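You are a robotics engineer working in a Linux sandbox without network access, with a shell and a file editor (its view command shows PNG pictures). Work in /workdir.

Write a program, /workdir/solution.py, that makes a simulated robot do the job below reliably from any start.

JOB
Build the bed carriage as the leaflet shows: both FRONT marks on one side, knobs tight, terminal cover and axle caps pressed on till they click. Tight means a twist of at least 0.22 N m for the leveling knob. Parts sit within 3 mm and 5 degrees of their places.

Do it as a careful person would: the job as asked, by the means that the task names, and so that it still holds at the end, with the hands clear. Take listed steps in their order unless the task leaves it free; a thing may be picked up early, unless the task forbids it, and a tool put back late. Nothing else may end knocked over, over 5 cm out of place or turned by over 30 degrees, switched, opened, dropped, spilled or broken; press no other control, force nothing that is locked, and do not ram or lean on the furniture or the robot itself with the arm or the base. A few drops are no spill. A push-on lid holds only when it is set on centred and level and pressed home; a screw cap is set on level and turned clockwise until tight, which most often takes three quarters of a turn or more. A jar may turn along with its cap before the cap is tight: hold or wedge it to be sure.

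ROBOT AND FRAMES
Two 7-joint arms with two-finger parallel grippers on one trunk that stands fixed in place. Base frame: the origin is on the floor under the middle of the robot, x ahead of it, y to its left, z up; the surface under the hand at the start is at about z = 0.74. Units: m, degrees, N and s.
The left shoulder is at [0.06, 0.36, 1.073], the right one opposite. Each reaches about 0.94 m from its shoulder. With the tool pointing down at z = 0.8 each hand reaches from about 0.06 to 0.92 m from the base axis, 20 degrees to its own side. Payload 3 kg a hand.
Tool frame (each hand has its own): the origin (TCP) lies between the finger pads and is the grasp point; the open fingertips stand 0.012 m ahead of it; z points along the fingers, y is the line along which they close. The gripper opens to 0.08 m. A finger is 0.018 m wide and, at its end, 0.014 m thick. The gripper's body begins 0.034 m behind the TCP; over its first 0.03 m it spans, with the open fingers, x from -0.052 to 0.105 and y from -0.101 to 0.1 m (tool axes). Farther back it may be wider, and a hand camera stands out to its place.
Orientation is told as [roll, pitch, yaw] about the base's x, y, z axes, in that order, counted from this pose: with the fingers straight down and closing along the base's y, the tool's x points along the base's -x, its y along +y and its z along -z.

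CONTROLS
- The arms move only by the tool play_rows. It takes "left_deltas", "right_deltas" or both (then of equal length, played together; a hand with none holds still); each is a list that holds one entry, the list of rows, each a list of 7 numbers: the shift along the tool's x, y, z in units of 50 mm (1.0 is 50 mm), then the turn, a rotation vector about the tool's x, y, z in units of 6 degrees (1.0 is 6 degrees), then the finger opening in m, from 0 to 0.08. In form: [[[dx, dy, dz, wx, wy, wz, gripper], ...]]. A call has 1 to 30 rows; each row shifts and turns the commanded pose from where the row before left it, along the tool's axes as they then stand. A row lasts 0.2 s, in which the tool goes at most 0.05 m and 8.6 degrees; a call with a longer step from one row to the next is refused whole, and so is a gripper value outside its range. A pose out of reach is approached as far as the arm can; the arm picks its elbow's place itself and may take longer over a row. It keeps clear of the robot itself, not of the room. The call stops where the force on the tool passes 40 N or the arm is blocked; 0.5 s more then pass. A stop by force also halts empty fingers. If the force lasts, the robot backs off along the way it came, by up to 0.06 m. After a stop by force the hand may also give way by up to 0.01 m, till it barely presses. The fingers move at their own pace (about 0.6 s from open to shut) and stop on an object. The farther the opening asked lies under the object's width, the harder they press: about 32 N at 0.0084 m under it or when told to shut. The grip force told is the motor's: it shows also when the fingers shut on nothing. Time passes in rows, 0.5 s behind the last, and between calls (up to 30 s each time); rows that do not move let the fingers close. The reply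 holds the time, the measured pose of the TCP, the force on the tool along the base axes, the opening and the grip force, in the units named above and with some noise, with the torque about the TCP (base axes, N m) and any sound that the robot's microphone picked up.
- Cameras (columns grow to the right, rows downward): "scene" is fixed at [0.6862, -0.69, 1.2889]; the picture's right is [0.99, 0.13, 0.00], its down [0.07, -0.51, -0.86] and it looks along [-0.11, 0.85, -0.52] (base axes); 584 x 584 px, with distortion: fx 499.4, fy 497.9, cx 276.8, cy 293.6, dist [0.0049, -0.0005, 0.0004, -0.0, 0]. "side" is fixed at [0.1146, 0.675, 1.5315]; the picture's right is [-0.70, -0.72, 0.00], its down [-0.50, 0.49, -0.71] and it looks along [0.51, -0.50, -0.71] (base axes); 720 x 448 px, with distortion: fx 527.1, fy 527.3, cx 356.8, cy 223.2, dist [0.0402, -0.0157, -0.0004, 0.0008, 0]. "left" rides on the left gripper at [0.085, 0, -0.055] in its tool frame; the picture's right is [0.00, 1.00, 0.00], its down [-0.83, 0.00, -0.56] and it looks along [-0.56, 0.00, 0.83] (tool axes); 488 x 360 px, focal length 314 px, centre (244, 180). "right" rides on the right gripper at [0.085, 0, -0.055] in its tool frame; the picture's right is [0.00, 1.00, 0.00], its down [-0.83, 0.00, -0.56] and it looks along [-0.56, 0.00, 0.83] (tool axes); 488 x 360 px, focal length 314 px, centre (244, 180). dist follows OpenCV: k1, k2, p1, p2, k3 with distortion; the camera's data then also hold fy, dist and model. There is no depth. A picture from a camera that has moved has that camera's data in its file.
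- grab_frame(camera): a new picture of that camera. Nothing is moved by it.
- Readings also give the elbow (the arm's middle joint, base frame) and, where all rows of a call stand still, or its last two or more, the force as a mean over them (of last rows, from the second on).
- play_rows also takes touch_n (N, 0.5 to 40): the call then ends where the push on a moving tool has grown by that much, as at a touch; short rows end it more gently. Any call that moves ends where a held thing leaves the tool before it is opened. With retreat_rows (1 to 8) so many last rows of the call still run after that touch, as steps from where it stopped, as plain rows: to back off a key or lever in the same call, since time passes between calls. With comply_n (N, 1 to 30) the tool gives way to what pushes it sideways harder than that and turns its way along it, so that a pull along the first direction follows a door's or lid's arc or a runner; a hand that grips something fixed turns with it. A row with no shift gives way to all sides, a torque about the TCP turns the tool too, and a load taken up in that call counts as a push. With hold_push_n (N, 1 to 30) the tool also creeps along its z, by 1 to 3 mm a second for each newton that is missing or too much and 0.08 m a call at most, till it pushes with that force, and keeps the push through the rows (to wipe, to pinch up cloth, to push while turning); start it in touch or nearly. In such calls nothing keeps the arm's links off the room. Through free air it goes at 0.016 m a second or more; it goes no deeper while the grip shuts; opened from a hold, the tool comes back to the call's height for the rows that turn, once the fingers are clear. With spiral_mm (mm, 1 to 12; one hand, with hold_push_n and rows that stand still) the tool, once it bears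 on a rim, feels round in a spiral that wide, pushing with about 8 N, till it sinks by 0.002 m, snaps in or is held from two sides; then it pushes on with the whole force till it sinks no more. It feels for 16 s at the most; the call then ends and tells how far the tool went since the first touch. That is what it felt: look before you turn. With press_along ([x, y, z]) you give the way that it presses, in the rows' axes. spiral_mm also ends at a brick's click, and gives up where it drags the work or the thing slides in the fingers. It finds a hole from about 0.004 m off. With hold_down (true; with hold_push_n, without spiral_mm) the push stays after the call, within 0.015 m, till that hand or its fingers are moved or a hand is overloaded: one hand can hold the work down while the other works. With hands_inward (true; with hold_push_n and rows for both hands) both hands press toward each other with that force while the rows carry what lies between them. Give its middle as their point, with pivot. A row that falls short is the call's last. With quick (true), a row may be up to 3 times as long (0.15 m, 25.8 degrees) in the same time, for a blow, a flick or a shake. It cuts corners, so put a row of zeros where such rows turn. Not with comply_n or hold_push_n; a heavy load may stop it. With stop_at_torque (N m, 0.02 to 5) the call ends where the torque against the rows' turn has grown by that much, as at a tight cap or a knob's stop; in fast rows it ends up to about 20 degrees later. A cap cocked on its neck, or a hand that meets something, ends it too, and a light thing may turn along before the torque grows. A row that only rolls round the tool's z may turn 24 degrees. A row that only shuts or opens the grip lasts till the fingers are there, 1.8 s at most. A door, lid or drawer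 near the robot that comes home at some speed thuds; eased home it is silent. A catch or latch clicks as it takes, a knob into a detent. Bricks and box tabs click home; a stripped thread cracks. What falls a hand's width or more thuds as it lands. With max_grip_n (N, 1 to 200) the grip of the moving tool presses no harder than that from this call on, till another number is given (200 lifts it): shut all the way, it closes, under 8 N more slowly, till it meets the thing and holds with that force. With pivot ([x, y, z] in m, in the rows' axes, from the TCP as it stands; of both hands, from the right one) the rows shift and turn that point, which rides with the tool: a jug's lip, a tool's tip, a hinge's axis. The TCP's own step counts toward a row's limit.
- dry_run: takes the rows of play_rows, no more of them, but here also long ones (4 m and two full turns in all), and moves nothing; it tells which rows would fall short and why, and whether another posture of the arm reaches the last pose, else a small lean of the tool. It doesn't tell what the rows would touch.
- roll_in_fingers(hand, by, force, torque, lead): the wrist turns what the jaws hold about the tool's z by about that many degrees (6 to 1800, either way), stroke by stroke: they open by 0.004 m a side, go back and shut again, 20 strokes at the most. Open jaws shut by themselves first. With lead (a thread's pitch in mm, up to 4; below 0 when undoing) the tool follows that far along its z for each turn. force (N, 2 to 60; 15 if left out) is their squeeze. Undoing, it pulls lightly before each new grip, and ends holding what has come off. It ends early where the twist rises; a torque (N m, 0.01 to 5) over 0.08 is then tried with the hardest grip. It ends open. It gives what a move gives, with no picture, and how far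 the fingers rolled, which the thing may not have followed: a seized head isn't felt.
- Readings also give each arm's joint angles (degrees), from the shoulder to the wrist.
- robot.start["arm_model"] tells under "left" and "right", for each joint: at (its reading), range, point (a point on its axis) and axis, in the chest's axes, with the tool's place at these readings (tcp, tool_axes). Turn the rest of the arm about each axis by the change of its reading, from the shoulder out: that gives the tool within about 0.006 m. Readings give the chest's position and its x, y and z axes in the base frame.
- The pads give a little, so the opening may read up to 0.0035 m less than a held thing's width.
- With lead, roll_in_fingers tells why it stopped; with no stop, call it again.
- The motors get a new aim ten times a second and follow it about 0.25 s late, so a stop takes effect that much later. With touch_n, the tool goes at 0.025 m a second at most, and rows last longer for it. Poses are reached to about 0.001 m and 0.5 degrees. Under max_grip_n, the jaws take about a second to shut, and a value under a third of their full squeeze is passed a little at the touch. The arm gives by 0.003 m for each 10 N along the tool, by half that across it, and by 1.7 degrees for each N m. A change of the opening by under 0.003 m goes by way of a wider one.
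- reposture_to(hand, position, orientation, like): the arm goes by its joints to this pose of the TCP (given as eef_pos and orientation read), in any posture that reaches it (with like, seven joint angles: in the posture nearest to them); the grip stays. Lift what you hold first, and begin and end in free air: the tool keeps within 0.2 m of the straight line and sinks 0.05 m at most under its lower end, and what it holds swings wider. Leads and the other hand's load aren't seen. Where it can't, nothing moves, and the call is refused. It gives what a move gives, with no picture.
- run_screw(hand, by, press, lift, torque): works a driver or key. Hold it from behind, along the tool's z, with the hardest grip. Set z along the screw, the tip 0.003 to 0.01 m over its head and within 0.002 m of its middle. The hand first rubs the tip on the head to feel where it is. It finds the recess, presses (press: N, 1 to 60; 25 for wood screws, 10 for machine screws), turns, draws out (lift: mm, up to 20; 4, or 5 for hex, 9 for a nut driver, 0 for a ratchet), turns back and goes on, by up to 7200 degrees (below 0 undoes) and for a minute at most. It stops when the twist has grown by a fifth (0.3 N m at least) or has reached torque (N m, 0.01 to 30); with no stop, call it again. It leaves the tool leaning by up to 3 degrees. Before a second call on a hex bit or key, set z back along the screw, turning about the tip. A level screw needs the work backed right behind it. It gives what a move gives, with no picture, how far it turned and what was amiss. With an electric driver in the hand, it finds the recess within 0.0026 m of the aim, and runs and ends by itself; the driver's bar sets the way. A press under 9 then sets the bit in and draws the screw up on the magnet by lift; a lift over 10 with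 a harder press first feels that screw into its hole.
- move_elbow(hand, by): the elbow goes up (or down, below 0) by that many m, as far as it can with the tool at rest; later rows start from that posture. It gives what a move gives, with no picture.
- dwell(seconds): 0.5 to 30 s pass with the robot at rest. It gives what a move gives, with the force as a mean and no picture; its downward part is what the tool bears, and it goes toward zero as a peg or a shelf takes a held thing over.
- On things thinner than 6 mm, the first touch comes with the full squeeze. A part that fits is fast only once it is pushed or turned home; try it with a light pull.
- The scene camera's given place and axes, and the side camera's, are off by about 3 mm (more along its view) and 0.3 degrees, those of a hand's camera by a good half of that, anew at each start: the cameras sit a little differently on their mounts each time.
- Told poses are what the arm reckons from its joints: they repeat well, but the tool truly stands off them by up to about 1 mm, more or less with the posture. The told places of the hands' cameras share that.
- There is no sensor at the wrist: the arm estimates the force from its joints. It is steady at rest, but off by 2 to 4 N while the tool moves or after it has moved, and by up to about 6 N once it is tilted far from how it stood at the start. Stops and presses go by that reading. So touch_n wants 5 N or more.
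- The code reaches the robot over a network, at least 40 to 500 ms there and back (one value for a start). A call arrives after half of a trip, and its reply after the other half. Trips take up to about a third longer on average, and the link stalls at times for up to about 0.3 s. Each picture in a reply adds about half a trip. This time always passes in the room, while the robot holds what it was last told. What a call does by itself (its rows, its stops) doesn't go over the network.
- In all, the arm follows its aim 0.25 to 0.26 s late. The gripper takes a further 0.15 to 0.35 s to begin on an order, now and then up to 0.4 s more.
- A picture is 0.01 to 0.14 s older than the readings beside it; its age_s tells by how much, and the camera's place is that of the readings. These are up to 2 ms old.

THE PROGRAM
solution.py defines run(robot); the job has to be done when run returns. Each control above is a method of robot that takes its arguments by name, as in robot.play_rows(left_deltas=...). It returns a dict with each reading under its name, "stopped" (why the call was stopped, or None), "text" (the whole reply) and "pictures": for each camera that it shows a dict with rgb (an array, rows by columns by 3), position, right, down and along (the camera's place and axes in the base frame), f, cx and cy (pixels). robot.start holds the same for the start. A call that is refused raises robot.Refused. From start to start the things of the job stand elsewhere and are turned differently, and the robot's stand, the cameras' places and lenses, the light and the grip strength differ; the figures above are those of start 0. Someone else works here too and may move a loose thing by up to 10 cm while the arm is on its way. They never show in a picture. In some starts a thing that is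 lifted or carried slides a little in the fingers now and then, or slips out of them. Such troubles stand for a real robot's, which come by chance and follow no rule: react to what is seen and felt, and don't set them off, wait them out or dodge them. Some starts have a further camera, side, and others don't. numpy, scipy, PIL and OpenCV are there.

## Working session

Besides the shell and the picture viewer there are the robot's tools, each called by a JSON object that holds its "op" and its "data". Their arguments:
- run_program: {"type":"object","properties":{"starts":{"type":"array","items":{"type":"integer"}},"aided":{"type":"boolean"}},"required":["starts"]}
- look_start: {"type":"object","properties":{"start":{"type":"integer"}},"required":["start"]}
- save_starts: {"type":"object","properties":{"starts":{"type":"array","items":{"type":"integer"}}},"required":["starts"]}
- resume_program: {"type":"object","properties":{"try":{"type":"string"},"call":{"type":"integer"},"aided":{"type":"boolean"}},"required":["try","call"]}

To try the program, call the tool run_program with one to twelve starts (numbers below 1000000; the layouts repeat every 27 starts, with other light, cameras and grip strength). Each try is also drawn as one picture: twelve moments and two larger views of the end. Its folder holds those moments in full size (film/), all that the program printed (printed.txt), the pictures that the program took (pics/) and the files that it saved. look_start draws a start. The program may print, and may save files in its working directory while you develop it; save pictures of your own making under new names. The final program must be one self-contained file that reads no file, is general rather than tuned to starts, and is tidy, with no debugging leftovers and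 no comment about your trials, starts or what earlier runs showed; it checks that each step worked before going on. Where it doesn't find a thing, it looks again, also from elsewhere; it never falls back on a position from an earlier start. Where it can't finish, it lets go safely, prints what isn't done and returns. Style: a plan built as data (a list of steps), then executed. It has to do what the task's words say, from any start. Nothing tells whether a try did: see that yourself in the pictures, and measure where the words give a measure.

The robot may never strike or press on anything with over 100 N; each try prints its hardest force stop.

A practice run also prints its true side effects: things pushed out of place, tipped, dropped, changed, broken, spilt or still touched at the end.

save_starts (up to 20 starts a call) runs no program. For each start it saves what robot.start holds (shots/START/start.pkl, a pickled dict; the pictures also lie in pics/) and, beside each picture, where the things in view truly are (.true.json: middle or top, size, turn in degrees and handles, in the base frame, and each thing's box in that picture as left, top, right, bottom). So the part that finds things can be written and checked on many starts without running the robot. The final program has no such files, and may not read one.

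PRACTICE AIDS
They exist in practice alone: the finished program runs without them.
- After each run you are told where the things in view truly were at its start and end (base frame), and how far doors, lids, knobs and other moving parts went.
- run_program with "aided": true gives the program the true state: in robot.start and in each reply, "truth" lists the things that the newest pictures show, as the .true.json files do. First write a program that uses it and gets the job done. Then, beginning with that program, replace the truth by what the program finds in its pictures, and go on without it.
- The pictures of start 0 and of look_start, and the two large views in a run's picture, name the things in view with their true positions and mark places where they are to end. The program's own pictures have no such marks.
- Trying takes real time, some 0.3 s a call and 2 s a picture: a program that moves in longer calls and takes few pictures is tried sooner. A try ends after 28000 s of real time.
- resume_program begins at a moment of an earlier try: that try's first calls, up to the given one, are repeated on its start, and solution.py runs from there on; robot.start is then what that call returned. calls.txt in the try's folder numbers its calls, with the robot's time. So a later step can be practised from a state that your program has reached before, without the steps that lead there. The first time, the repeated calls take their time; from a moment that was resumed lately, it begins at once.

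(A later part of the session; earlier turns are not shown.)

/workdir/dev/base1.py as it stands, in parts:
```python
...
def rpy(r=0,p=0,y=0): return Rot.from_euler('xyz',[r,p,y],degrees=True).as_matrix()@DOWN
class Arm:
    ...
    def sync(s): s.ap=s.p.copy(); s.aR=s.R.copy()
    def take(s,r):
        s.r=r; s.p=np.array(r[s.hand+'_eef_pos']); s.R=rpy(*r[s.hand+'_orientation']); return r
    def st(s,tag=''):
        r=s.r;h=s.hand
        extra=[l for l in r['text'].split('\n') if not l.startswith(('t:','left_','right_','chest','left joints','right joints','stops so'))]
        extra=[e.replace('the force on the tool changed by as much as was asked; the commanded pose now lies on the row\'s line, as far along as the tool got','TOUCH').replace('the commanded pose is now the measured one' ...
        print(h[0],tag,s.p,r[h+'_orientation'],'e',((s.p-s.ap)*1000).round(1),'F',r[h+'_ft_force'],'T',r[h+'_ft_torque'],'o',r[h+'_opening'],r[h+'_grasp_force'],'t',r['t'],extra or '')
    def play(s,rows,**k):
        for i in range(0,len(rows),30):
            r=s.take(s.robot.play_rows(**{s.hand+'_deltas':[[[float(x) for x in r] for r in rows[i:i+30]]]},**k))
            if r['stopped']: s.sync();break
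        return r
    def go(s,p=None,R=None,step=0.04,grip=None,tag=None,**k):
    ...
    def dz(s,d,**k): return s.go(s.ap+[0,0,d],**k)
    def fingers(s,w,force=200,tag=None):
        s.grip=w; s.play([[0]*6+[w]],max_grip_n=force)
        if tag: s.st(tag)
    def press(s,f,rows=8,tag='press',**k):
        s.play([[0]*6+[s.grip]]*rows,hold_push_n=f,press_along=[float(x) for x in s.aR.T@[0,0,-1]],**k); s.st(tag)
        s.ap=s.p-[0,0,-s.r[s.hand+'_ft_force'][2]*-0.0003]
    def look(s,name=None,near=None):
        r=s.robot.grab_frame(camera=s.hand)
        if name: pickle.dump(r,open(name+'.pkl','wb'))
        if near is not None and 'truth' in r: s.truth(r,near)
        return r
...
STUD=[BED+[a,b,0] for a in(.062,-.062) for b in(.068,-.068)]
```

{"op": "resume_program", "data": {"try": "005_start0", "call": 96, "aided": true}}

```text
start 0: the program ran to its end; ended at 225 s after 33 calls; force stops 1, the hardest at 40 N; side effects: none; picture: runs/006_start0/film.png
truly, at the start (base frame, m): silicone spacer middle [0.753, 0.239, 0.749], turned 87.0 degrees; silicone spacer middle [0.646, 0.54, 0.749], turned 80.0 degrees; silicone spacer middle [0.797, 0.241, 0.749], turned -135.0 degrees; silicone spacer middle [0.629, 0.594, 0.749], turned 165.0 degrees; carriage plate middle [0.679, 0.487, 0.767], turned 43.0 degrees; guide wheel middle [0.794, 0.039, 0.745], turned -63.0 degrees; guide wheel middle [0.689, -0.263, 0.745], turned 87.0 degrees; guide wheel middle [0.511, 0.08, 0.745], turned 117.0 degrees; terminal cover middle [0.678, 0.271, 0.747], turned 21.0 degrees; leveling knob middle [0.542, -0.084, 0.747], turned -101.0 degrees; leveling knob middle [0.527, -0.191, 0.747], turned -110.0 degrees; leveling knob middle [0.653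, -0.035, 0.747], turned 169.0 degrees; leveling knob middle [0.605, -0.154, 0.747], turned -169.0 degrees; axle cap middle [0.605, -0.064, 0.747], turned -61.0 degrees; axle cap middle [0.702, -0.058, 0.747], turned -74.0 degrees; axle cap middle [0.789, -0.177, 0.747], turned -118.0 degrees
truly, at the end (base frame, m): silicone spacer middle [0.723, 0.178, 0.762], turned 87.0 degrees; silicone spacer middle [0.599, 0.042, 0.762], turned 80.0 degrees; silicone spacer middle [0.723, 0.042, 0.762], turned -135.0 degrees; silicone spacer middle [0.598, 0.178, 0.762], turned 168.0 degrees; carriage plate middle [0.661, 0.11, 0.785], turned -89.0 degrees; guide wheel middle [0.794, 0.039, 0.745], turned -63.0 degrees; guide wheel middle [0.689, -0.263, 0.745], turned 87.0 degrees; guide wheel middle [0.511, 0.08, 0.745], turned 117.0 degrees; terminal cover middle [0.73, 0.11, 0.76], turned 90.0 degrees; leveling knob middle [0.521, -0.154, 0.747], turned 67.0 degrees; leveling knob middle [0.527, -0.191, 0.747], turned -110.0 degrees; leveling knob middle [0.653, -0.035, 0.747], turned 169.0 degrees; leveling knob middle [0.605, -0.154, 0.747], turned -169.0 degrees; axle cap middle [0.605, -0.064, 0.747], turned -61.0 degrees; axle cap middle [0.702, -0.058, 0.747], turned -74.0 degrees; axle cap middle [0.789, -0.177, 0.747], turned -118.0 degrees
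96, 0.827]
l touch [0.6613 0.109  0.7996] [0.0, -0.1, -0.1] e [0. 0. 0.] F [-0.5, -0.3, -0.7] T [0.07, -0.07, 0.11] o 0.0536 31.9 t 186.2 ['row 6 (left hand): TOUCH']
    truth plate [0.662, 0.109, 0.803] -91.0 0 [0.788, 0.817]
l press [0.6595 0.1099 0.7822] [0.0, -0.7, 0.8] e [0. 0. 0.] F [-0.3, -1.3, -1.5] T [-0.08, 0.03, 0.18] o 0.0536 31.9 t 191.3 ['the left tool went since the first touch: [-0.002, 0.001, -0.0171]', 'row 3 (left hand): it sank and bears again, or is held from two sides; SYNC']
    truth plate [0.661, 0.11, 0.785] -89.0 0 [0.771, 0.8]
l up [0.6589 0.1097 0.8597] [0.0, -0.7, 0.8] e [-0.6 -0.2 -0.3] F [-0.6, 0.4, -1.5] T [-0.07, 0.04, 0.23] o 0.0705 0.1 t 195.4 
    truth plate [0.661, 0.11, 0.785] -89.0 0 [0.771, 0.8]
r at knob [ 0.5415 -0.083   0.7565] [0.0, 0.1, 0.2] e [-0.5  1.   0.5] F [0.8, 0.6, -1.3] T [0.03, 0.08, -0.06] o 0.0501 0.1 t 202.8 
r shut [ 0.5414 -0.0833  0.7563] [-0.1, 0.1, -0.2] e [-0.6  0.7  0.3] F [1.3, 0.7, -0.6] T [0.07, 0.13, -0.09] o 0.035 24.6 t 204.5 
r STOP [ 0.5419 -0.0804  0.8261] [0.1, 0.1, -0.1] e [0. 0. 0.] F [1.6, 1.5, -0.8] T [-0.1, 0.21, -0.03] o 0.0 18.9 t 206.9 ['row 2 (right hand): the held thing left the tool; SYNC']
r over [ 0.5425 -0.083   0.8107] [0.0, 0.1, -0.2] e [ 0.6 -2.6  0.6] F [1.6, 0.6, 1.7] T [-0.02, 0.25, -0.02] o 0.0 19.3 t 208.0 
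    truth knob [0.521, -0.154, 0.747] 67.0 180 [0.74, 0.754]
r touch [ 0.5421 -0.0824  0.7809] [0.0, 0.1, -0.2] e [ 0.2 -2.   0.8] F [0.4, 1.0, 0.9] T [-0.13, 0.08, -0.01] o 0.0 19.0 t 211.6 
    truth knob [0.521, -0.154, 0.747] 67.0 180 [0.74, 0.754]
r press [ 0.5439 -0.0836  0.752 ] [0.0, 0.1, -0.2] e [0. 0. 0.] F [0.2, -0.4, 0.3] T [0.04, 0.01, -0.1] o 0.0087 0.0 t 218.4 ['the right tool went since the first touch: [0.0013, 0.0001, 0.0]', 'row 3 (right hand): the force on the tool passed its limit at 40 N (the readings are from after the stop); SYNC']
    truth knob [0.521, -0.154, 0.747] 67.0 180 [0.74, 0.754]
r roll [ 0.5438 -0.0835  0.7519] [0.0, 0.1, -0.2] e [-0.1  0.1 -0. ] F [0.0, 0.1, -0.2] T [0.02, -0.01, -0.12] o 0.0 0.1 t 221.3 ['fingers rolled: 0.0', 'strokes: 0', 'stopped: the jaws are shut, and hold nothing']
    truth knob [0.521, -0.154, 0.747] 67.0 180 [0.74, 0.754]
r roll [ 0.5438 -0.0835  0.7519] [0.0, 0.1, -0.2] e [-0.1  0.1 -0. ] F [0.5, 0.1, 0.0] T [0.01, 0.03, -0.13] o 0.0 0.0 t 224.3 ['fingers rolled: 0.0', 'strokes: 0', 'stopped: the jaws are shut, and hold nothing']
    truth knob [0.521, -0.154, 0.747] 67.0 180 [0.74, 0.754]
```

```bash
cd /workdir; tail -24 runs/006_start0/calls.txt | tr '\n' ';'; cat dev/base1.py - > solution.py <<'E'
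def run(robot):
    L=Arm(robot,'left'); R=Arm(robot,'right')
    k=[0.542,-0.084]
    R.go([*k,0.84],rpy(),grip=0.05); R.go([*k,0.756],step=0.02,tag='at knob'); R.fingers(0,25,'shut'); R.look('ka','knob'); R.dz(0.01,step=0.005,tag='lift'); R.look('kb','knob'); R.dz(0.06,step=0.02,tag='lift'); R.look('kc','knob')
    if R.r['right_opening']<0.02: return
    R.go(STUD[3]+[0.0005,0,0.826]); R.dz(-0.016,tag='over'); R.look('k0','knob')
    R.dz(-0.03,step=0.003,touch_n=5,tag='touch'); R.look('k1','knob')
    R.press(8,spiral_mm=3,rows=3); R.look('k2','knob')
    R.take(robot.roll_in_fingers(hand='right',by=720,force=15,torque=0.3,lead=1.0)); R.st('roll'); R.look('k3','knob')
    R.take(robot.roll_in_fingers(hand='right',by=1800,force=15,torque=0.3,lead=1.0)); R.st('roll'); R.look('k4','knob')
E
```

```text
106 183.9 s grab_frame;107 186.2 s play_rows;108 186.6 s grab_frame;109 191.3 s play_rows;110 191.7 s grab_frame;111 194.1 s play_rows;112 195.4 s play_rows;113 195.8 s grab_frame;114 198.5 s play_rows;115 200.9 s play_rows;116 202.8 s play_rows;117 204.5 s play_rows;118 205.8 s play_rows;119 206.9 s play_rows;120 208.0 s play_rows;121 208.4 s grab_frame;122 211.6 s play_rows;123 212.0 s grab_frame;124 218.4 s play_rows;125 218.8 s grab_frame;126 221.3 s roll_in_fingers;127 221.7 s grab_frame;128 224.3 s roll_in_fingers;129 224.7 s grab_frame;
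```

{"op": "resume_program", "data": {"try": "006_start0", "call": 114, "aided": true}}

```text
start 0: the program ran to its end; ended at 349 s after 19 calls; force stops 0; side effects: none; picture: runs/007_start0/film.png
truly, at the start (base frame, m): silicone spacer middle [0.753, 0.239, 0.749], turned 87.0 degrees; silicone spacer middle [0.646, 0.54, 0.749], turned 80.0 degrees; silicone spacer middle [0.797, 0.241, 0.749], turned -135.0 degrees; silicone spacer middle [0.629, 0.594, 0.749], turned 165.0 degrees; carriage plate middle [0.679, 0.487, 0.767], turned 43.0 degrees; guide wheel middle [0.794, 0.039, 0.745], turned -63.0 degrees; guide wheel middle [0.689, -0.263, 0.745], turned 87.0 degrees; guide wheel middle [0.511, 0.08, 0.745], turned 117.0 degrees; terminal cover middle [0.678, 0.271, 0.747], turned 21.0 degrees; leveling knob middle [0.542, -0.084, 0.747], turned -101.0 degrees; leveling knob middle [0.527, -0.191, 0.747], turned -110.0 degrees; leveling knob middle [0.653, -0.035, 0.747], turned 169.0 degrees; leveling knob middle [0.605, -0.154, 0.747], turned -169.0 degrees; axle cap middle [0.605, -0.064, 0.747], turned -61.0 degrees; axle cap middle [0.702, -0.058, 0.747], turned -74.0 degrees; axle cap middle [0.789, -0.177, 0.747], turned -118.0 degrees
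truly, at the end (base frame, m): silicone spacer middle [0.722, 0.178, 0.762], turned 86.0 degrees; silicone spacer middle [0.598, 0.041, 0.762], turned 80.0 degrees; silicone spacer middle [0.722, 0.041, 0.762], turned -135.0 degrees; silicone spacer middle [0.597, 0.177, 0.762], turned 168.0 degrees; carriage plate middle [0.66, 0.109, 0.785], turned -90.0 degrees; guide wheel middle [0.794, 0.039, 0.745], turned -63.0 degrees; guide wheel middle [0.689, -0.263, 0.745], turned 87.0 degrees; guide wheel middle [0.511, 0.08, 0.745], turned 117.0 degrees; terminal cover middle [0.729, 0.109, 0.76], turned 90.0 degrees; leveling knob middle [0.598, 0.041, 0.784], turned -12.0 degrees; leveling knob middle [0.527, -0.191, 0.747], turned -110.0 degrees; leveling knob middle [0.653, -0.035, 0.747], turned 169.0 degrees; leveling knob middle [0.605, -0.154, 0.747], turned -169.0 degrees; axle cap middle [0.605, -0.064, 0.747], turned -61.0 degrees; axle cap middle [0.702, -0.058, 0.747], turned -74.0 degrees; axle cap middle [0.789, -0.177, 0.747], turned -118.0 degrees
r at knob [ 0.5425 -0.0847  0.7555] [-0.1, 0.1, 0.2] e [ 0.5 -0.7 -0.5] F [0.8, 0.5, -0.8] T [0.04, 0.08, -0.06] o 0.0501 0.1 t 202.8 
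r shut [ 0.5423 -0.0849  0.7555] [-0.1, 0.1, 0.2] e [ 0.3 -0.9 -0.5] F [0.8, 0.7, -0.8] T [0.07, 0.08, -0.07] o 0.035 24.1 t 204.5 
    truth knob [0.542, -0.085, 0.747] -101.0 2 [0.74, 0.755]
r lift [ 0.5421 -0.0846  0.766 ] [-0.1, 0.1, 0.2] e [ 0.1 -0.6  0. ] F [1.2, 0.9, -1.3] T [0.01, 0.12, -0.04] o 0.035 23.6 t 206.6 
    truth knob [0.542, -0.085, 0.758] -101.0 2 [0.75, 0.765]
r lift [ 0.5412 -0.0839  0.8263] [-0.1, 0.1, 0.2] e [-0.8  0.1  0.3] F [0.9, -1.3, -1.0] T [0.21, 0.1, -0.05] o 0.035 23.5 t 208.8 
    truth knob [0.541, -0.085, 0.818] -101.0 2 [0.81, 0.826]
r over [0.5979 0.0417 0.8101] [0.0, 0.0, 0.2] e [0.1 0.3 0.1] F [-0.8, -1.5, 0.9] T [0.2, -0.12, -0.08] o 0.035 24.0 t 212.2 
    truth knob [0.597, 0.041, 0.802] -101.0 2 [0.794, 0.809]
r touch [0.5979 0.0417 0.796 ] [0.1, 0.0, 0.3] e [0. 0. 0.] F [1.5, 2.4, -2.8] T [-0.02, -0.09, 0.01] o 0.035 23.8 t 215.0 ['row 7 (right hand): TOUCH']
    truth knob [0.598, 0.041, 0.788] -100.0 0 [0.781, 0.795]
r press [0.5979 0.0425 0.7957] [-0.4, -0.2, -0.6] e [0. 0. 0.] F [0.5, -1.2, 0.8] T [0.09, 0.06, -0.09] o 0.035 24.1 t 222.1 ['the right tool went since the first touch: [0.0003, 0.0007, -0.0004]', 'row 3 (right hand): it sank and bears again, or is held from two sides; SYNC']
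    truth knob [0.598, 0.042, 0.788] -101.0 0 [0.781, 0.795]
r roll [0.5963 0.0419 0.7936] [-1.2, -0.7, -1.2] e [-1.6 -0.6 -1.9] F [0.4, 0.9, 0.1] T [-0.08, -0.03, -0.01] o 0.0542 0.0 t 277.6 ['fingers rolled: 720.0', 'strokes: 6']
    truth knob [0.598, 0.041, 0.786] -101.0 0 [0.779, 0.793]
r roll [0.5968 0.0422 0.7919] [0.8, -1.0, -92.0] e [-1.1 -0.3 -3.6] F [0.7, -0.7, 0.3] T [0.09, 0.09, -0.15] o 0.0542 0.1 t 348.1 ['fingers rolled: 990.0', 'strokes: 7']
    truth knob [0.598, 0.041, 0.784] -12.0 0 [0.777, 0.791]
```

```bash
cd /workdir; tail -3 runs/007_start0/calls.txt; cat dev/base1.py - > solution.py <<'E'
def run(robot):
    L=Arm(robot,'left'); R=Arm(robot,'right',0.054)
    print(robot.start['text'][-400:])
    def tr():
        r=R.look(); t=[t for t in r['truth'] if 'knob' in t['name'] and t['centre'][2]>0.77][0]; print('   knob',t['centre'],t['yaw'],t['tilt'],t['foot_top_z'])
    R.go([0.598,0.0415,0.7915],rpy(0,0,-92)); R.go(R=rpy(0,0,0)); R.go(R=rpy(0,0,60))
    for i in range(3):
        R.take(robot.roll_in_fingers(hand='right',by=720,force=15,torque=0.15,lead=0.8)); R.st('roll'); tr()
        if 'stopped:' in R.r['text']: break
    print(R.r['text'])
    R.sync(); R.grip=0.054
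    R.go([0.598,0.0415,0.7905],rpy(0,0,np.clip(R.r['right_orientation'][2],0,100))); R.go(R=rpy(0,0,100)); R.fingers(0,200,'shut')
    for i in range(14):
        R.play([[0,0,0,0,0,1,0]]+[[0]*7]*2); R.st('turn')
        if i%2: tr()
    R.fingers(0.054); tr()
E
```

```text
131 278.0 s grab_frame
132 348.1 s roll_in_fingers
133 348.5 s grab_frame
```

{"op": "resume_program", "data": {"try": "007_start0", "call": 133, "aided": true}}

```text
start 0: the program ran to its end; ended at 432 s after 31 calls; force stops 0; side effects: none; picture: runs/008_start0/film.png
truly, at the start (base frame, m): silicone spacer middle [0.753, 0.239, 0.749], turned 87.0 degrees; silicone spacer middle [0.646, 0.54, 0.749], turned 80.0 degrees; silicone spacer middle [0.797, 0.241, 0.749], turned -135.0 degrees; silicone spacer middle [0.629, 0.594, 0.749], turned 165.0 degrees; carriage plate middle [0.679, 0.487, 0.767], turned 43.0 degrees; guide wheel middle [0.794, 0.039, 0.745], turned -63.0 degrees; guide wheel middle [0.689, -0.263, 0.745], turned 87.0 degrees; guide wheel middle [0.511, 0.08, 0.745], turned 117.0 degrees; terminal cover middle [0.678, 0.271, 0.747], turned 21.0 degrees; leveling knob middle [0.542, -0.084, 0.747], turned -101.0 degrees; leveling knob middle [0.527, -0.191, 0.747], turned -110.0 degrees; leveling knob middle [0.653, -0.035, 0.747], turned 169.0 degrees; leveling knob middle [0.605, -0.154, 0.747], turned -169.0 degrees; axle cap middle [0.605, -0.064, 0.747], turned -61.0 degrees; axle cap middle [0.702, -0.058, 0.747], turned -74.0 degrees; axle cap middle [0.789, -0.177, 0.747], turned -118.0 degrees
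truly, at the end (base frame, m): silicone spacer middle [0.723, 0.177, 0.762], turned 86.0 degrees; silicone spacer middle [0.599, 0.041, 0.762], turned 80.0 degrees; silicone spacer middle [0.723, 0.041, 0.762], turned -135.0 degrees; silicone spacer middle [0.598, 0.177, 0.762], turned 168.0 degrees; carriage plate middle [0.661, 0.109, 0.785], turned -90.0 degrees; guide wheel middle [0.794, 0.039, 0.745], turned -63.0 degrees; guide wheel middle [0.689, -0.263, 0.745], turned 87.0 degrees; guide wheel middle [0.511, 0.08, 0.745], turned 117.0 degrees; terminal cover middle [0.73, 0.109, 0.76], turned 90.0 degrees; leveling knob middle [0.598, 0.041, 0.783], turned -143.0 degrees; leveling knob middle [0.527, -0.191, 0.747], turned -110.0 degrees; leveling knob middle [0.653, -0.035, 0.747], turned 169.0 degrees; leveling knob middle [0.605, -0.154, 0.747], turned -169.0 degrees; axle cap middle [0.605, -0.064, 0.747], turned -61.0 degrees; axle cap middle [0.702, -0.058, 0.747], turned -74.0 degrees; axle cap middle [0.789, -0.177, 0.747], turned -118.0 degrees
0.0], [0.0, 0.0, 1.0]]
fingers rolled: 462.0
strokes: 5
stopped: the twist at the wrist rose to the torque asked for
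r shut [0.5975 0.0416 0.7909] [0.0, 0.0, 100.2] e [-0.5  0.1  0.4] F [-1.4, -0.8, 0.9] T [-0.06, 0.12, -0.08] o 0.0348 31.4 t 404.6 
r turn [0.5974 0.0415 0.7909] [0.0, 0.0, 94.2] e [-0.6  0.   0.4] F [-0.2, -1.0, 1.5] T [-0.02, 0.2, 0.01] o 0.0348 32.3 t 406.0 
r turn [0.5975 0.0414 0.7906] [0.0, 0.0, 88.3] e [-0.5 -0.1  0.1] F [1.4, 1.2, 0.0] T [0.17, 0.04, 0.03] o 0.0348 31.9 t 407.5 
   knob [0.598, 0.042, 0.783] -122.0 0 [0.776, 0.79]
r turn [0.5976 0.0416 0.7906] [0.1, 0.1, 82.5] e [-0.4  0.1  0.1] F [-2.2, -1.2, 0.4] T [0.01, 0.24, 0.08] o 0.0348 31.8 t 409.5 
r turn [0.5975 0.0417 0.7906] [0.1, 0.1, 76.5] e [-0.5  0.2  0.1] F [0.7, 0.9, 0.0] T [0.07, 0.24, -0.09] o 0.0348 32.6 t 411.0 
   knob [0.598, 0.042, 0.783] -132.0 0 [0.776, 0.79]
r turn [0.5976 0.0416 0.7906] [0.2, 0.1, 70.7] e [-0.4  0.1  0.1] F [-0.6, 0.7, -0.3] T [-0.01, -0.05, 0.13] o 0.0348 31.8 t 413.1 
r turn [0.5976 0.0422 0.7909] [-0.1, -0.2, 64.5] e [-0.4  0.7  0.4] F [0.0, 2.9, -0.5] T [-0.01, -0.08, 0.07] o 0.035 31.3 t 414.6 
   knob [0.598, 0.041, 0.783] -139.0 0 [0.776, 0.79]
r turn [0.597  0.0411 0.791 ] [0.0, -0.1, 58.5] e [-1.  -0.4  0.5] F [-2.0, -1.2, 1.5] T [0.13, 0.27, 0.09] o 0.0351 32.4 t 416.6 
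r turn [0.5975 0.0419 0.7907] [0.0, 0.0, 52.3] e [-0.5  0.4  0.2] F [-1.3, -0.5, 1.4] T [0.31, 0.15, 0.12] o 0.035 32.1 t 418.1 
   knob [0.599, 0.041, 0.783] -139.0 0 [0.776, 0.79]
r turn [0.5973 0.0422 0.7907] [0.1, -0.1, 46.6] e [-0.7  0.7  0.2] F [-0.3, -0.5, 0.5] T [0.23, 0.01, 0.13] o 0.0348 32.1 t 420.1 
r turn [0.5975 0.0417 0.7906] [0.1, -0.1, 40.5] e [-0.5  0.2  0.1] F [-1.3, 3.3, 1.0] T [-0.11, -0.01, 0.21] o 0.0347 32.1 t 421.8 
   knob [0.599, 0.041, 0.783] -142.0 0 [0.776, 0.79]
r turn [0.5977 0.0419 0.7906] [0.0, -0.1, 34.2] e [-0.3  0.4  0.1] F [-2.6, 1.7, 0.3] T [0.16, 0.08, 0.03] o 0.0348 31.8 t 423.8 
r turn [0.5978 0.042  0.7906] [0.1, -0.1, 28.5] e [-0.2  0.5  0.1] F [-1.0, 0.3, 1.1] T [0.09, -0.13, 0.21] o 0.0348 32.4 t 425.3 
   knob [0.598, 0.041, 0.783] -142.0 0 [0.776, 0.79]
r turn [0.5976 0.0418 0.7906] [0.1, -0.1, 22.6] e [-0.4  0.3  0.1] F [-0.4, 0.8, 0.6] T [-0.07, -0.08, 0.19] o 0.035 32.3 t 427.3 
r turn [0.5977 0.0419 0.7906] [0.1, -0.2, 16.4] e [-0.3  0.4  0.1] F [-1.3, 0.4, 1.1] T [0.19, -0.03, 0.01] o 0.035 31.9 t 428.8 
   knob [0.598, 0.041, 0.783] -143.0 0 [0.776, 0.79]
   knob [0.598, 0.041, 0.783] -143.0 0 [0.776, 0.79]
```

```bash
cd /workdir; head -c 3500 runs/008_start0/printed.txt
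```

```text
taken
r roll [0.5972 0.0419 0.7904] [0.2, 0.4, 7.3] e [-0.8  0.4 -1.1] F [0.2, 1.1, -0.5] T [0.04, 0.03, 0.01] o 0.0542 0.0 t 397.6 ['fingers rolled: 462.0', 'strokes: 5', 'stopped: the twist at the wrist rose to the torque asked for']
   knob [0.598, 0.042, 0.783] -111.0 0 [0.776, 0.79]
t: 397.6
left_eef_pos: [0.6008, 0.4002, 0.9506]
left_orientation: [-0.1, -0.7, 0.8]
left_ft_force: [0.0, -2.1, -1.5]
left_mean force: [-0.06, -2.27, -1.51]
left_ft_torque: [0.2, -0.04, 0.13]
left_opening: 0.0705
left_grasp_force: 0.0
left_joint angles: [10.6, 8.2, -15.0, 127.9, 3.2, 43.5, -5.7]
left_elbow: [0.1859, 0.3578, 1.3739]
right_eef_pos: [0.5972, 0.0419, 0.7904]
right_orientation: [0.2, 0.4, 7.3]
right_ft_force: [0.2, 1.1, -0.5]
right_mean force: [0.17, 0.64, -0.51]
right_ft_torque: [0.04, 0.03, 0.01]
right_opening: 0.0542
right_grasp_force: 0.0
right_joint angles: [35.6, 43.7, 1.2, 97.3, -0.7, 39.3, 29.7]
right_elbow: [0.285, -0.1971, 1.2441]
chest position: [-0.0, -0.0001, 1.073]
chest axes: [[1.0, 0.0, 0.0], [0.0, 1.0, 0.0], [0.0, 0.0, 1.0]]
fingers rolled: 462.0
strokes: 5
stopped: the twist at the wrist rose to the torque asked for
r shut [0.5975 0.0416 0.7909] [0.0, 0.0, 100.2] e [-0.5  0.1  0.4] F [-1.4, -0.8, 0.9] T [-0.06, 0.12, -0.08] o 0.0348 31.4 t 404.6 
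r turn [0.5974 0.0415 0.7909] [0.0, 0.0, 94.2] e [-0.6  0.   0.4] F [-0.2, -1.0, 1.5] T [-0.02, 0.2, 0.01] o 0.0348 32.3 t 406.0 
r turn [0.5975 0.0414 0.7906] [0.0, 0.0, 88.3] e [-0.5 -0.1  0.1] F [1.4, 1.2, 0.0] T [0.17, 0.04, 0.03] o 0.0348 31.9 t 407.5 
   knob [0.598, 0.042, 0.783] -122.0 0 [0.776, 0.79]
r turn [0.5976 0.0416 0.7906] [0.1, 0.1, 82.5] e [-0.4  0.1  0.1] F [-2.2, -1.2, 0.4] T [0.01, 0.24, 0.08] o 0.0348 31.8 t 409.5 
r turn [0.5975 0.0417 0.7906] [0.1, 0.1, 76.5] e [-0.5  0.2  0.1] F [0.7, 0.9, 0.0] T [0.07, 0.24, -0.09] o 0.0348 32.6 t 411.0 
   knob [0.598, 0.042, 0.783] -132.0 0 [0.776, 0.79]
r turn [0.5976 0.0416 0.7906] [0.2, 0.1, 70.7] e [-0.4  0.1  0.1] F [-0.6, 0.7, -0.3] T [-0.01, -0.05, 0.13] o 0.0348 31.8 t 413.1 
r turn [0.5976 0.0422 0.7909] [-0.1, -0.2, 64.5] e [-0.4  0.7  0.4] F [0.0, 2.9, -0.5] T [-0.01, -0.08, 0.07] o 0.035 31.3 t 414.6 
   knob [0.598, 0.041, 0.783] -139.0 0 [0.776, 0.79]
r turn [0.597  0.0411 0.791 ] [0.0, -0.1, 58.5] e [-1.  -0.4  0.5] F [-2.0, -1.2, 1.5] T [0.13, 0.27, 0.09] o 0.0351 32.4 t 416.6 
r turn [0.5975 0.0419 0.7907] [0.0, 0.0, 52.3] e [-0.5  0.4  0.2] F [-1.3, -0.5, 1.4] T [0.31, 0.15, 0.12] o 0.035 32.1 t 418.1 
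   knob [0.599, 0.041, 0.783] -139.0 0 [0.776, 0.79]
r turn [0.5973 0.0422 0.7907] [0.1, -0.1, 46.6] e [-0.7  0.7  0.2] F [-0.3, -0.5, 0.5] T [0.23, 0.01, 0.13] o 0.0348 32.1 t 420.1 
r turn [0.5975 0.0417 0.7906] [0.1, -0.1, 40.5] e [-0.5  0.2  0.1] F [-1.3, 3.3, 1.0] T [-0.11, -0.01, 0.21] o 0.0347 32.1 t 421.8 
   knob [0.599, 0.041, 0.783] -142.0 0 [0.776, 0.79]
r turn [0.5977 0.0419 0.7906] [0.0, -0.1, 34.2] e [-0.3  0.4  0.1] F [-2.6, 1.7, 0.3] T [0.16, 0.08, 0.03] o 0.0348 31.8 t 423.8 
r turn [0.5978 0.042  0.7906] [0.1, -0.1, 28.5] e [-0.2  0.5  0.1] F [-1.0, 0.3, 1.1] T [0.09, -0.13, 0.21] o 0.0348 32.4 t 425.3 
   knob [0.598, 0.041, 0.783] -142.0 0 [0.776, 0.79]
r turn [0.5976 0.0418 0.7906] [0.1, -0.1, 22.6] e [-0.4  0.3  0.1] F [-0.4, 0.8, 0.6] T [-0.07, -0.08, 0.19] o 0.035 32.3 t 427.3 
r turn [0.5977 0.0419 0.7906] [0.1, -0.2, 16.4] e [-0.3  0.4  0.1] F [-1.3, 0.4, 1.1] T [0.19, -0.03, 0.01] o 0.035 31.9 t 428.8 
   knob [0.598, 0.041, 0.783] -143.0 0 [0.776, 0.79]
   knob [0.598, 0.041, 0
```

```bash
cd /workdir
cat dev/base1.py - > solution.py <<'E'
import time
def run(robot):
    L=Arm(robot,'left'); R=Arm(robot,'right',0.054)
    t0=time.time()
    def tr():
        r=R.look(); t=[t for t in r['truth'] if 'knob' in t['name'] and t['centre'][2]>0.77][0]; print('   knob',t['centre'],t['yaw'],t['tilt'],t['foot_top_z'],'wall %.0f'%(time.time()-t0))
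    def roll(deg,g): 
        n=int(np.ceil(abs(deg)/24)); return [[0,0,0,0,0,deg/n/6,g]]*n
    R.go([0.598,0.0415,0.790],rpy(0,0,-92))
    R.play(roll(-300,0.046)); R.st('back')
    R.play([[0]*6+[0]]+roll(300,0)+[[0]*6+[0.046]]+roll(-300,0.046),max_grip_n=200,stop_at_torque=0.3); R.st('stroke'); tr()
    R.play([[0]*6+[0]]+roll(100,0)+[[0]*6+[0.046]],max_grip_n=200); R.st('stroke'); tr()
    for tq in (0.12,0.22,0.3,0.4,0.6,1.0):
        R.play([[0]*6+[0]]); R.play([[0,0,0,0,0,0.5,0]]*20,stop_at_torque=tq); R.st('tq %s'%tq); R.play([[0]*6+[0.046]]); tr()
        y=R.r['right_orientation'][2]
        R.play(roll(-((y-110+180)%360-180)*-1,0.046))
    R.take(robot.roll_in_fingers(hand='right',by=90,force=30,torque=0.5,lead=0.8)); R.st('roll'); tr()
    R.sync(); R.grip=0.046; R.dz(0.05); R.go(R=rpy())
    def put(k,ax,name,w,z0):
        R.go([*k,0.84],rpy(),grip=w); R.go([*k,z0],step=0.02,tag='at '+name); R.fingers(0,25,'shut'); R.dz(0.084)
        R.go(ax+[0,0,0.84]); R.dz(-0.012,tag='over'); R.look(name+'0',name)
        R.dz(-0.04,step=0.005,touch_n=5,tag='touch'); R.look(name+'1',name)
        R.press(10,spiral_mm=3,rows=2); R.look(name+'2',name)
    ax=np.array([0.6605,0.1092,0])+[0,-0.021,0]
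    put([0.689,-0.263],ax,'wheel',0.036,0.754)
    R.fingers(0.036); R.go([*R.ap[:2],0.84]); R.look('wheel3','wheel'); R.sync()
    put([0.605,-0.064],ax,'cap',0.03,0.756)
    R.press(20,rows=4); R.look(None,'cap')
    R.fingers(0.03); R.go([*R.ap[:2],0.84]); R.look('cap3','cap'); R.sync()
    print('wall',time.time()-t0)
E
```

```text
(no output)
```

{"op": "resume_program", "data": {"try": "007_start0", "call": 133, "aided": true}}

```text
start 0: the program ran to its end; ended at 486 s after 70 calls; force stops 0; side effects: none; picture: runs/009_start0/film.png
truly, at the start (base frame, m): silicone spacer middle [0.753, 0.239, 0.749], turned 87.0 degrees; silicone spacer middle [0.646, 0.54, 0.749], turned 80.0 degrees; silicone spacer middle [0.797, 0.241, 0.749], turned -135.0 degrees; silicone spacer middle [0.629, 0.594, 0.749], turned 165.0 degrees; carriage plate middle [0.679, 0.487, 0.767], turned 43.0 degrees; guide wheel middle [0.794, 0.039, 0.745], turned -63.0 degrees; guide wheel middle [0.689, -0.263, 0.745], turned 87.0 degrees; guide wheel middle [0.511, 0.08, 0.745], turned 117.0 degrees; terminal cover middle [0.678, 0.271, 0.747], turned 21.0 degrees; leveling knob middle [0.542, -0.084, 0.747], turned -101.0 degrees; leveling knob middle [0.527, -0.191, 0.747], turned -110.0 degrees; leveling knob middle [0.653, -0.035, 0.747], turned 169.0 degrees; leveling knob middle [0.605, -0.154, 0.747], turned -169.0 degrees; axle cap middle [0.605, -0.064, 0.747], turned -61.0 degrees; axle cap middle [0.702, -0.058, 0.747], turned -74.0 degrees; axle cap middle [0.789, -0.177, 0.747], turned -118.0 degrees
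truly, at the end (base frame, m): silicone spacer middle [0.723, 0.178, 0.762], turned 86.0 degrees; silicone spacer middle [0.599, 0.042, 0.762], turned 80.0 degrees; silicone spacer middle [0.723, 0.042, 0.762], turned -135.0 degrees; silicone spacer middle [0.598, 0.178, 0.762], turned 168.0 degrees; carriage plate middle [0.661, 0.11, 0.785], turned -90.0 degrees; guide wheel middle [0.794, 0.039, 0.745], turned -63.0 degrees; guide wheel middle [0.661, 0.09, 0.786], turned 87.0 degrees; guide wheel middle [0.511, 0.08, 0.745], turned 117.0 degrees; terminal cover middle [0.73, 0.11, 0.76], turned 90.0 degrees; leveling knob middle [0.598, 0.042, 0.783], turned -145.0 degrees; leveling knob middle [0.527, -0.191, 0.747], turned -110.0 degrees; leveling knob middle [0.653, -0.035, 0.747], turned 169.0 degrees; leveling knob middle [0.605, -0.154, 0.747], turned -169.0 degrees; axle cap middle [0.661, 0.09, 0.799], turned -61.0 degrees; axle cap middle [0.702, -0.058, 0.747], turned -74.0 degrees; axle cap middle [0.789, -0.177, 0.747], turned -118.0 degrees
5, -0.1, 0.3] T [0.01, 0.16, -0.1] o 0.053 0.1 t 432.1 ['fingers rolled: 90.0', 'strokes: 2']
   knob [0.598, 0.042, 0.783] -145.0 0 [0.776, 0.79] wall 239
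r at wheel [ 0.6883 -0.263   0.7544] [0.0, 0.1, -0.2] e [-0.7  0.   0.4] F [0.7, 0.0, 1.5] T [0.11, 0.08, -0.08] o 0.0361 0.0 t 439.8 
r shut [ 0.6881 -0.2631  0.7543] [0.0, 0.1, -0.2] e [-0.9 -0.1  0.3] F [0.7, 0.9, 0.5] T [0.01, 0.07, -0.08] o 0.0231 24.7 t 441.5 
r over [0.6602 0.0881 0.8271] [0.0, 0.1, -0.3] e [-0.3 -0.1 -0.9] F [1.1, -0.4, 1.2] T [0.15, 0.08, 0.03] o 0.0231 24.2 t 446.9 
    truth wheel [0.661, 0.087, 0.818] 87.0 0 [0.813, 0.823]
r touch [0.6602 0.0883 0.813 ] [-0.1, 0.1, -0.3] e [0. 0. 0.] F [1.1, -0.5, -0.7] T [0.09, 0.22, 0.04] o 0.0231 24.8 t 449.5 ['row 6 (right hand): TOUCH']
    truth wheel [0.661, 0.088, 0.804] 87.0 1 [0.799, 0.809]
r press [0.6598 0.089  0.7951] [0.1, -0.3, -0.3] e [0. 0. 0.] F [0.0, -0.4, 1.9] T [0.21, 0.21, 0.05] o 0.0231 24.5 t 453.8 ['the right tool went since the first touch: [-0.0003, 0.0, -0.0172]', 'row 2 (right hand): it sank and bears again, or is held from two sides; SYNC']
    truth wheel [0.661, 0.089, 0.786] 87.0 0 [0.781, 0.791]
    truth wheel [0.661, 0.089, 0.786] 87.0 0 [0.781, 0.791]
r at cap [ 0.6054 -0.0638  0.7568] [0.1, -0.2, -0.2] e [0.4 0.2 0.8] F [3.1, 1.4, 2.2] T [-0.02, 0.29, -0.06] o 0.0302 0.1 t 461.8 
r shut [ 0.6054 -0.064   0.7569] [0.1, -0.2, -0.2] e [0.4 0.  0.9] F [3.3, 1.2, 0.9] T [0.01, 0.33, -0.08] o 0.0133 21.6 t 464.1 
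r over [0.6608 0.0884 0.8285] [-0.1, 0.0, 0.2] e [0.3 0.2 0.5] F [0.6, 0.3, -0.8] T [0.0, 0.08, 0.01] o 0.0133 21.6 t 468.7 
    truth cap [0.661, 0.088, 0.819] -61.0 0 [0.812, 0.825]
r touch [0.6607 0.0893 0.8084] [0.0, 0.0, 0.3] e [0. 0. 0.] F [2.0, 3.4, -1.0] T [0.16, 0.02, 0.04] o 0.0133 21.4 t 471.4 ['heard: snap', 'row 6 (right hand): TOUCH']
    truth cap [0.661, 0.089, 0.799] -61.0 0 [0.792, 0.805]
r press [0.6613 0.0904 0.8074] [-0.4, 0.0, 0.0] e [0. 0. 0.] F [0.9, -0.8, 0.0] T [0.19, 0.04, 0.05] o 0.0133 21.9 t 479.2 ['the right tool went since the first touch: [0.0006, 0.0011, -0.0006]', 'row 2 (right hand): it sank and bears again, or is held from two sides; SYNC']
    truth cap [0.661, 0.09, 0.799] -61.0 1 [0.792, 0.805]
r press [0.662  0.0903 0.8062] [-0.4, -0.1, 0.1] e [ 0.7 -0.1 -1.2] F [-8.8, -8.5, 19.7] T [0.09, 0.11, 0.05] o 0.0133 21.8 t 481.5 
    truth cap [0.661, 0.09, 0.798] -61.0 1 [0.792, 0.805]
    truth cap [0.661, 0.09, 0.799] -61.0 0 [0.792, 0.805]
wall 380.5502595901489
```

```bash
cd /workdir; head -20 runs/009_start0/printed.txt
```

```text
r back [0.5976 0.0418 0.7901] [0.2, -0.1, -151.3] e [-0.4  0.3  0.1] F [0.7, -0.2, 0.2] T [0.09, 0.16, -0.08] o 0.0461 0.0 t 353.3 
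r stroke [0.5978 0.0415 0.79  ] [0.2, -0.2, -151.6] e [-0.2  0.   0. ] F [-0.5, -0.5, 0.3] T [0.01, -0.11, -0.1] o 0.0459 0.1 t 360.4 
   knob [0.598, 0.041, 0.783] 48.0 0 [0.776, 0.79] wall 29
r stroke [0.5977 0.0413 0.7895] [0.1, 0.1, 108.0] e [-0.3 -0.2 -0.5] F [-0.2, 0.6, 0.3] T [-0.01, 0.02, 0.0] o 0.0461 0.1 t 364.1 
   knob [0.598, 0.041, 0.783] -53.0 0 [0.776, 0.79] wall 42
r tq 0.12 [0.5971 0.0417 0.7894] [0.1, 0.1, 48.4] e [-0.9  0.2 -0.6] F [-3.0, -2.3, -0.3] T [0.22, 0.14, -0.05] o 0.0352 31.9 t 371.5 
   knob [0.599, 0.041, 0.783] -112.0 0 [0.776, 0.79] wall 74
r tq 0.22 [0.5976 0.0418 0.7895] [0.1, 0.2, 92.7] e [0. 0. 0.] F [-1.4, -1.4, 1.0] T [0.11, -0.04, -0.25] o 0.0348 31.6 t 379.9 ['row 7 (right hand): the torque grew by the amount asked; SYNC']
   knob [0.598, 0.041, 0.783] -130.0 0 [0.776, 0.79] wall 98
r tq 0.3 [0.5974 0.042  0.7897] [0.0, 0.2, 107.5] e [0. 0. 0.] F [-0.9, -1.6, 1.6] T [0.18, -0.05, -0.14] o 0.035 31.5 t 386.6 ['row 3 (right hand): the torque grew by the amount asked; SYNC']
   knob [0.598, 0.041, 0.783] -133.0 0 [0.776, 0.79] wall 115
r tq 0.4 [0.5972 0.0421 0.7897] [0.2, 0.1, 82.1] e [0. 0. 0.] F [0.6, 0.8, 0.0] T [0.01, -0.22, -0.18] o 0.0348 31.8 t 396.2 ['row 11 (right hand): the torque grew by the amount asked; SYNC']
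   knob [0.598, 0.042, 0.783] -139.0 0 [0.776, 0.79] wall 142
r tq 0.6 [0.5966 0.0426 0.7901] [0.2, 0.1, 50.4] e [-0.6  0.5  0.4] F [1.7, 0.5, -0.7] T [-0.01, 0.08, 0.04] o 0.035 32.2 t 407.7 
   knob [0.598, 0.042, 0.783] -142.0 0 [0.776, 0.79] wall 175
r tq 1.0 [0.5967 0.0428 0.7898] [0.1, 0.1, 49.9] e [-0.5  0.7  0.1] F [0.1, -1.2, 0.2] T [0.25, 0.03, 0.07] o 0.035 32.0 t 418.2 
   knob [0.598, 0.042, 0.783] -143.0 0 [0.776, 0.79] wall 204
r roll [0.5967 0.0428 0.7897] [0.0, 0.1, 20.3] e [-0.5  0.7  0. ] F [1.5, -0.1, 0.3] T [0.01, 0.16, -0.1] o 0.053 0.1 t 432.1 ['fingers rolled: 90.0', 'strokes: 2']
   knob [0.598, 0.042, 0.783] -145.0 0 [0.776, 0.79] wall 239
r at wheel [ 0.6883 -0.263   0.7544] [0.0, 0.1, -0.2] e [-0.7  0.   0.4] F [0.7, 0.0, 1.5] T [0.11, 0.08, -0.08] o 0.0361 0.0 t 439.8 
```

```bash
cd /workdir
cat dev/base1.py - > solution.py <<'E'
import time
SH={'left':np.array([.06,.36,1.073]),'right':np.array([.06,-.36,1.073])}
def stretch(h,p,R):
    z=R[:,2]; w=p-0.207*z-SH[h]; a=w@z; b=np.linalg.norm(w-a*z)-0.088
    return np.hypot(a,b)
def run(robot):
    t0=time.time()
    L=Arm(robot,'left'); R=Arm(robot,'right')
    def save(A,name):
        r=robot.grab_frame(camera=A.hand); r['state']={k:v for k,v in A.r.items() if k.startswith(A.hand)}; pickle.dump(r,open(name+'.pkl','wb')); return r
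    def cam(A,c,Rt):
        p=np.array(c)-Rt@[0.085,0,-0.055]
        while stretch(A.hand,p,Rt)>0.705: p=p-[0.005,0,0]
        A.go(p,Rt,step=0.05)
    P=[]
    for p in robot.start['pictures'].values():
        hsv=cv2.cvtColor(p['rgb'],cv2.COLOR_RGB2HSV)
        v,u=np.nonzero((hsv[...,0]>45)&(hsv[...,0]<80)&(hsv[...,1]>110)&(hsv[...,2]>40))
        ray=p['along']+np.outer((u-p['cx'])/p['f'],p['right'])+np.outer((v-p['cy'])/p['f'],p['down'])
        Q=p['position']+ray*((0.748-p['position'][2])/ray[:,2])[:,None]
        P.append(Q[(ray[:,2]<0)&(abs(Q[:,0]-.7)<.3)&(abs(Q[:,1])<.35)])
    P=np.vstack(P); b=(np.percentile(P,2,0)+np.percentile(P,98,0))/2; b[2]=0; print('bed',b)
    T={}
    for (A,dy),(B,ey) in (((L,.40),(R,-.10)),((R,-.32),(L,.15))):
        cam(A,b+[-.13,dy,1.12],rpy(0,15,0)); cam(B,b+[-.13,ey,1.12],rpy(0,15,0))
        for X,d in ((A,dy),(B,ey)):
            r=save(X,'survey_%s_%d'%(X.hand,abs(d)*100))
            for t in r['truth']: T[(t['name'],tuple(t['centre']))]=t
    def nearest(name,h): return np.array(min([t['centre'] for t in T.values() if name in t['name']],key=lambda c:abs(np.linalg.norm(np.array(c[:2])-SH[h][:2])-0.6)))
    for A,s in ((L,1),(R,-1)):
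        h=A.hand
        cam(A,b+[-.09,0,.97],rpy(0,15,0)); save(A,f'bed_{h}_a')
        cam(A,b+[-.03,s*.12,.95],rpy(0,0,-s*80)); save(A,f'bed_{h}_b')
        Rl=rpy(0,-25,-s*15)@Rot.from_euler('z',180,degrees=True).as_matrix()
        A.go(R=rpy(0,0,-s*130))
        A.go(b+[.05,s*.068,.84],Rl,step=0.05); save(A,f'bed_{h}_c')
        A.go(b+[-.062,s*.068,.88],rpy(0,0,-s*100),step=0.05)
        for n,(dx,dy) in enumerate(((-.062,.068),(-.062,-.068),(.062,.068))):
            p=b+[dx,s*dy,.83]; th=0
            while stretch(h,p,rpy(0,-th,0))>0.708 and th<15: th+=5
            if stretch(h,p,rpy(0,-th,0))>0.708: continue
            A.go(p,rpy(0,-th,0),step=0.05); save(A,f'bed_{h}_s{n}')
        if s>0:
            c=nearest('plate',h)
            cam(A,[c[0]-.07,c[1]-.05,.99],rpy(0,15,0)); save(A,'plate_a')
            cam(A,[c[0]-.07,c[1]+.06,.97],rpy(0,15,0)); save(A,'plate_b')
        for name in (('cover','spacer') if s>0 else ('knob','wheel','cap')):
            c=nearest(name,h); A.go([c[0]+0.0,c[1],0.83],rpy(),step=0.05); save(A,name)
        A.go([0.55,s*.42,1.0],rpy(),step=0.05)
    print('wall',time.time()-t0)
E
```

```text
(no output)
```

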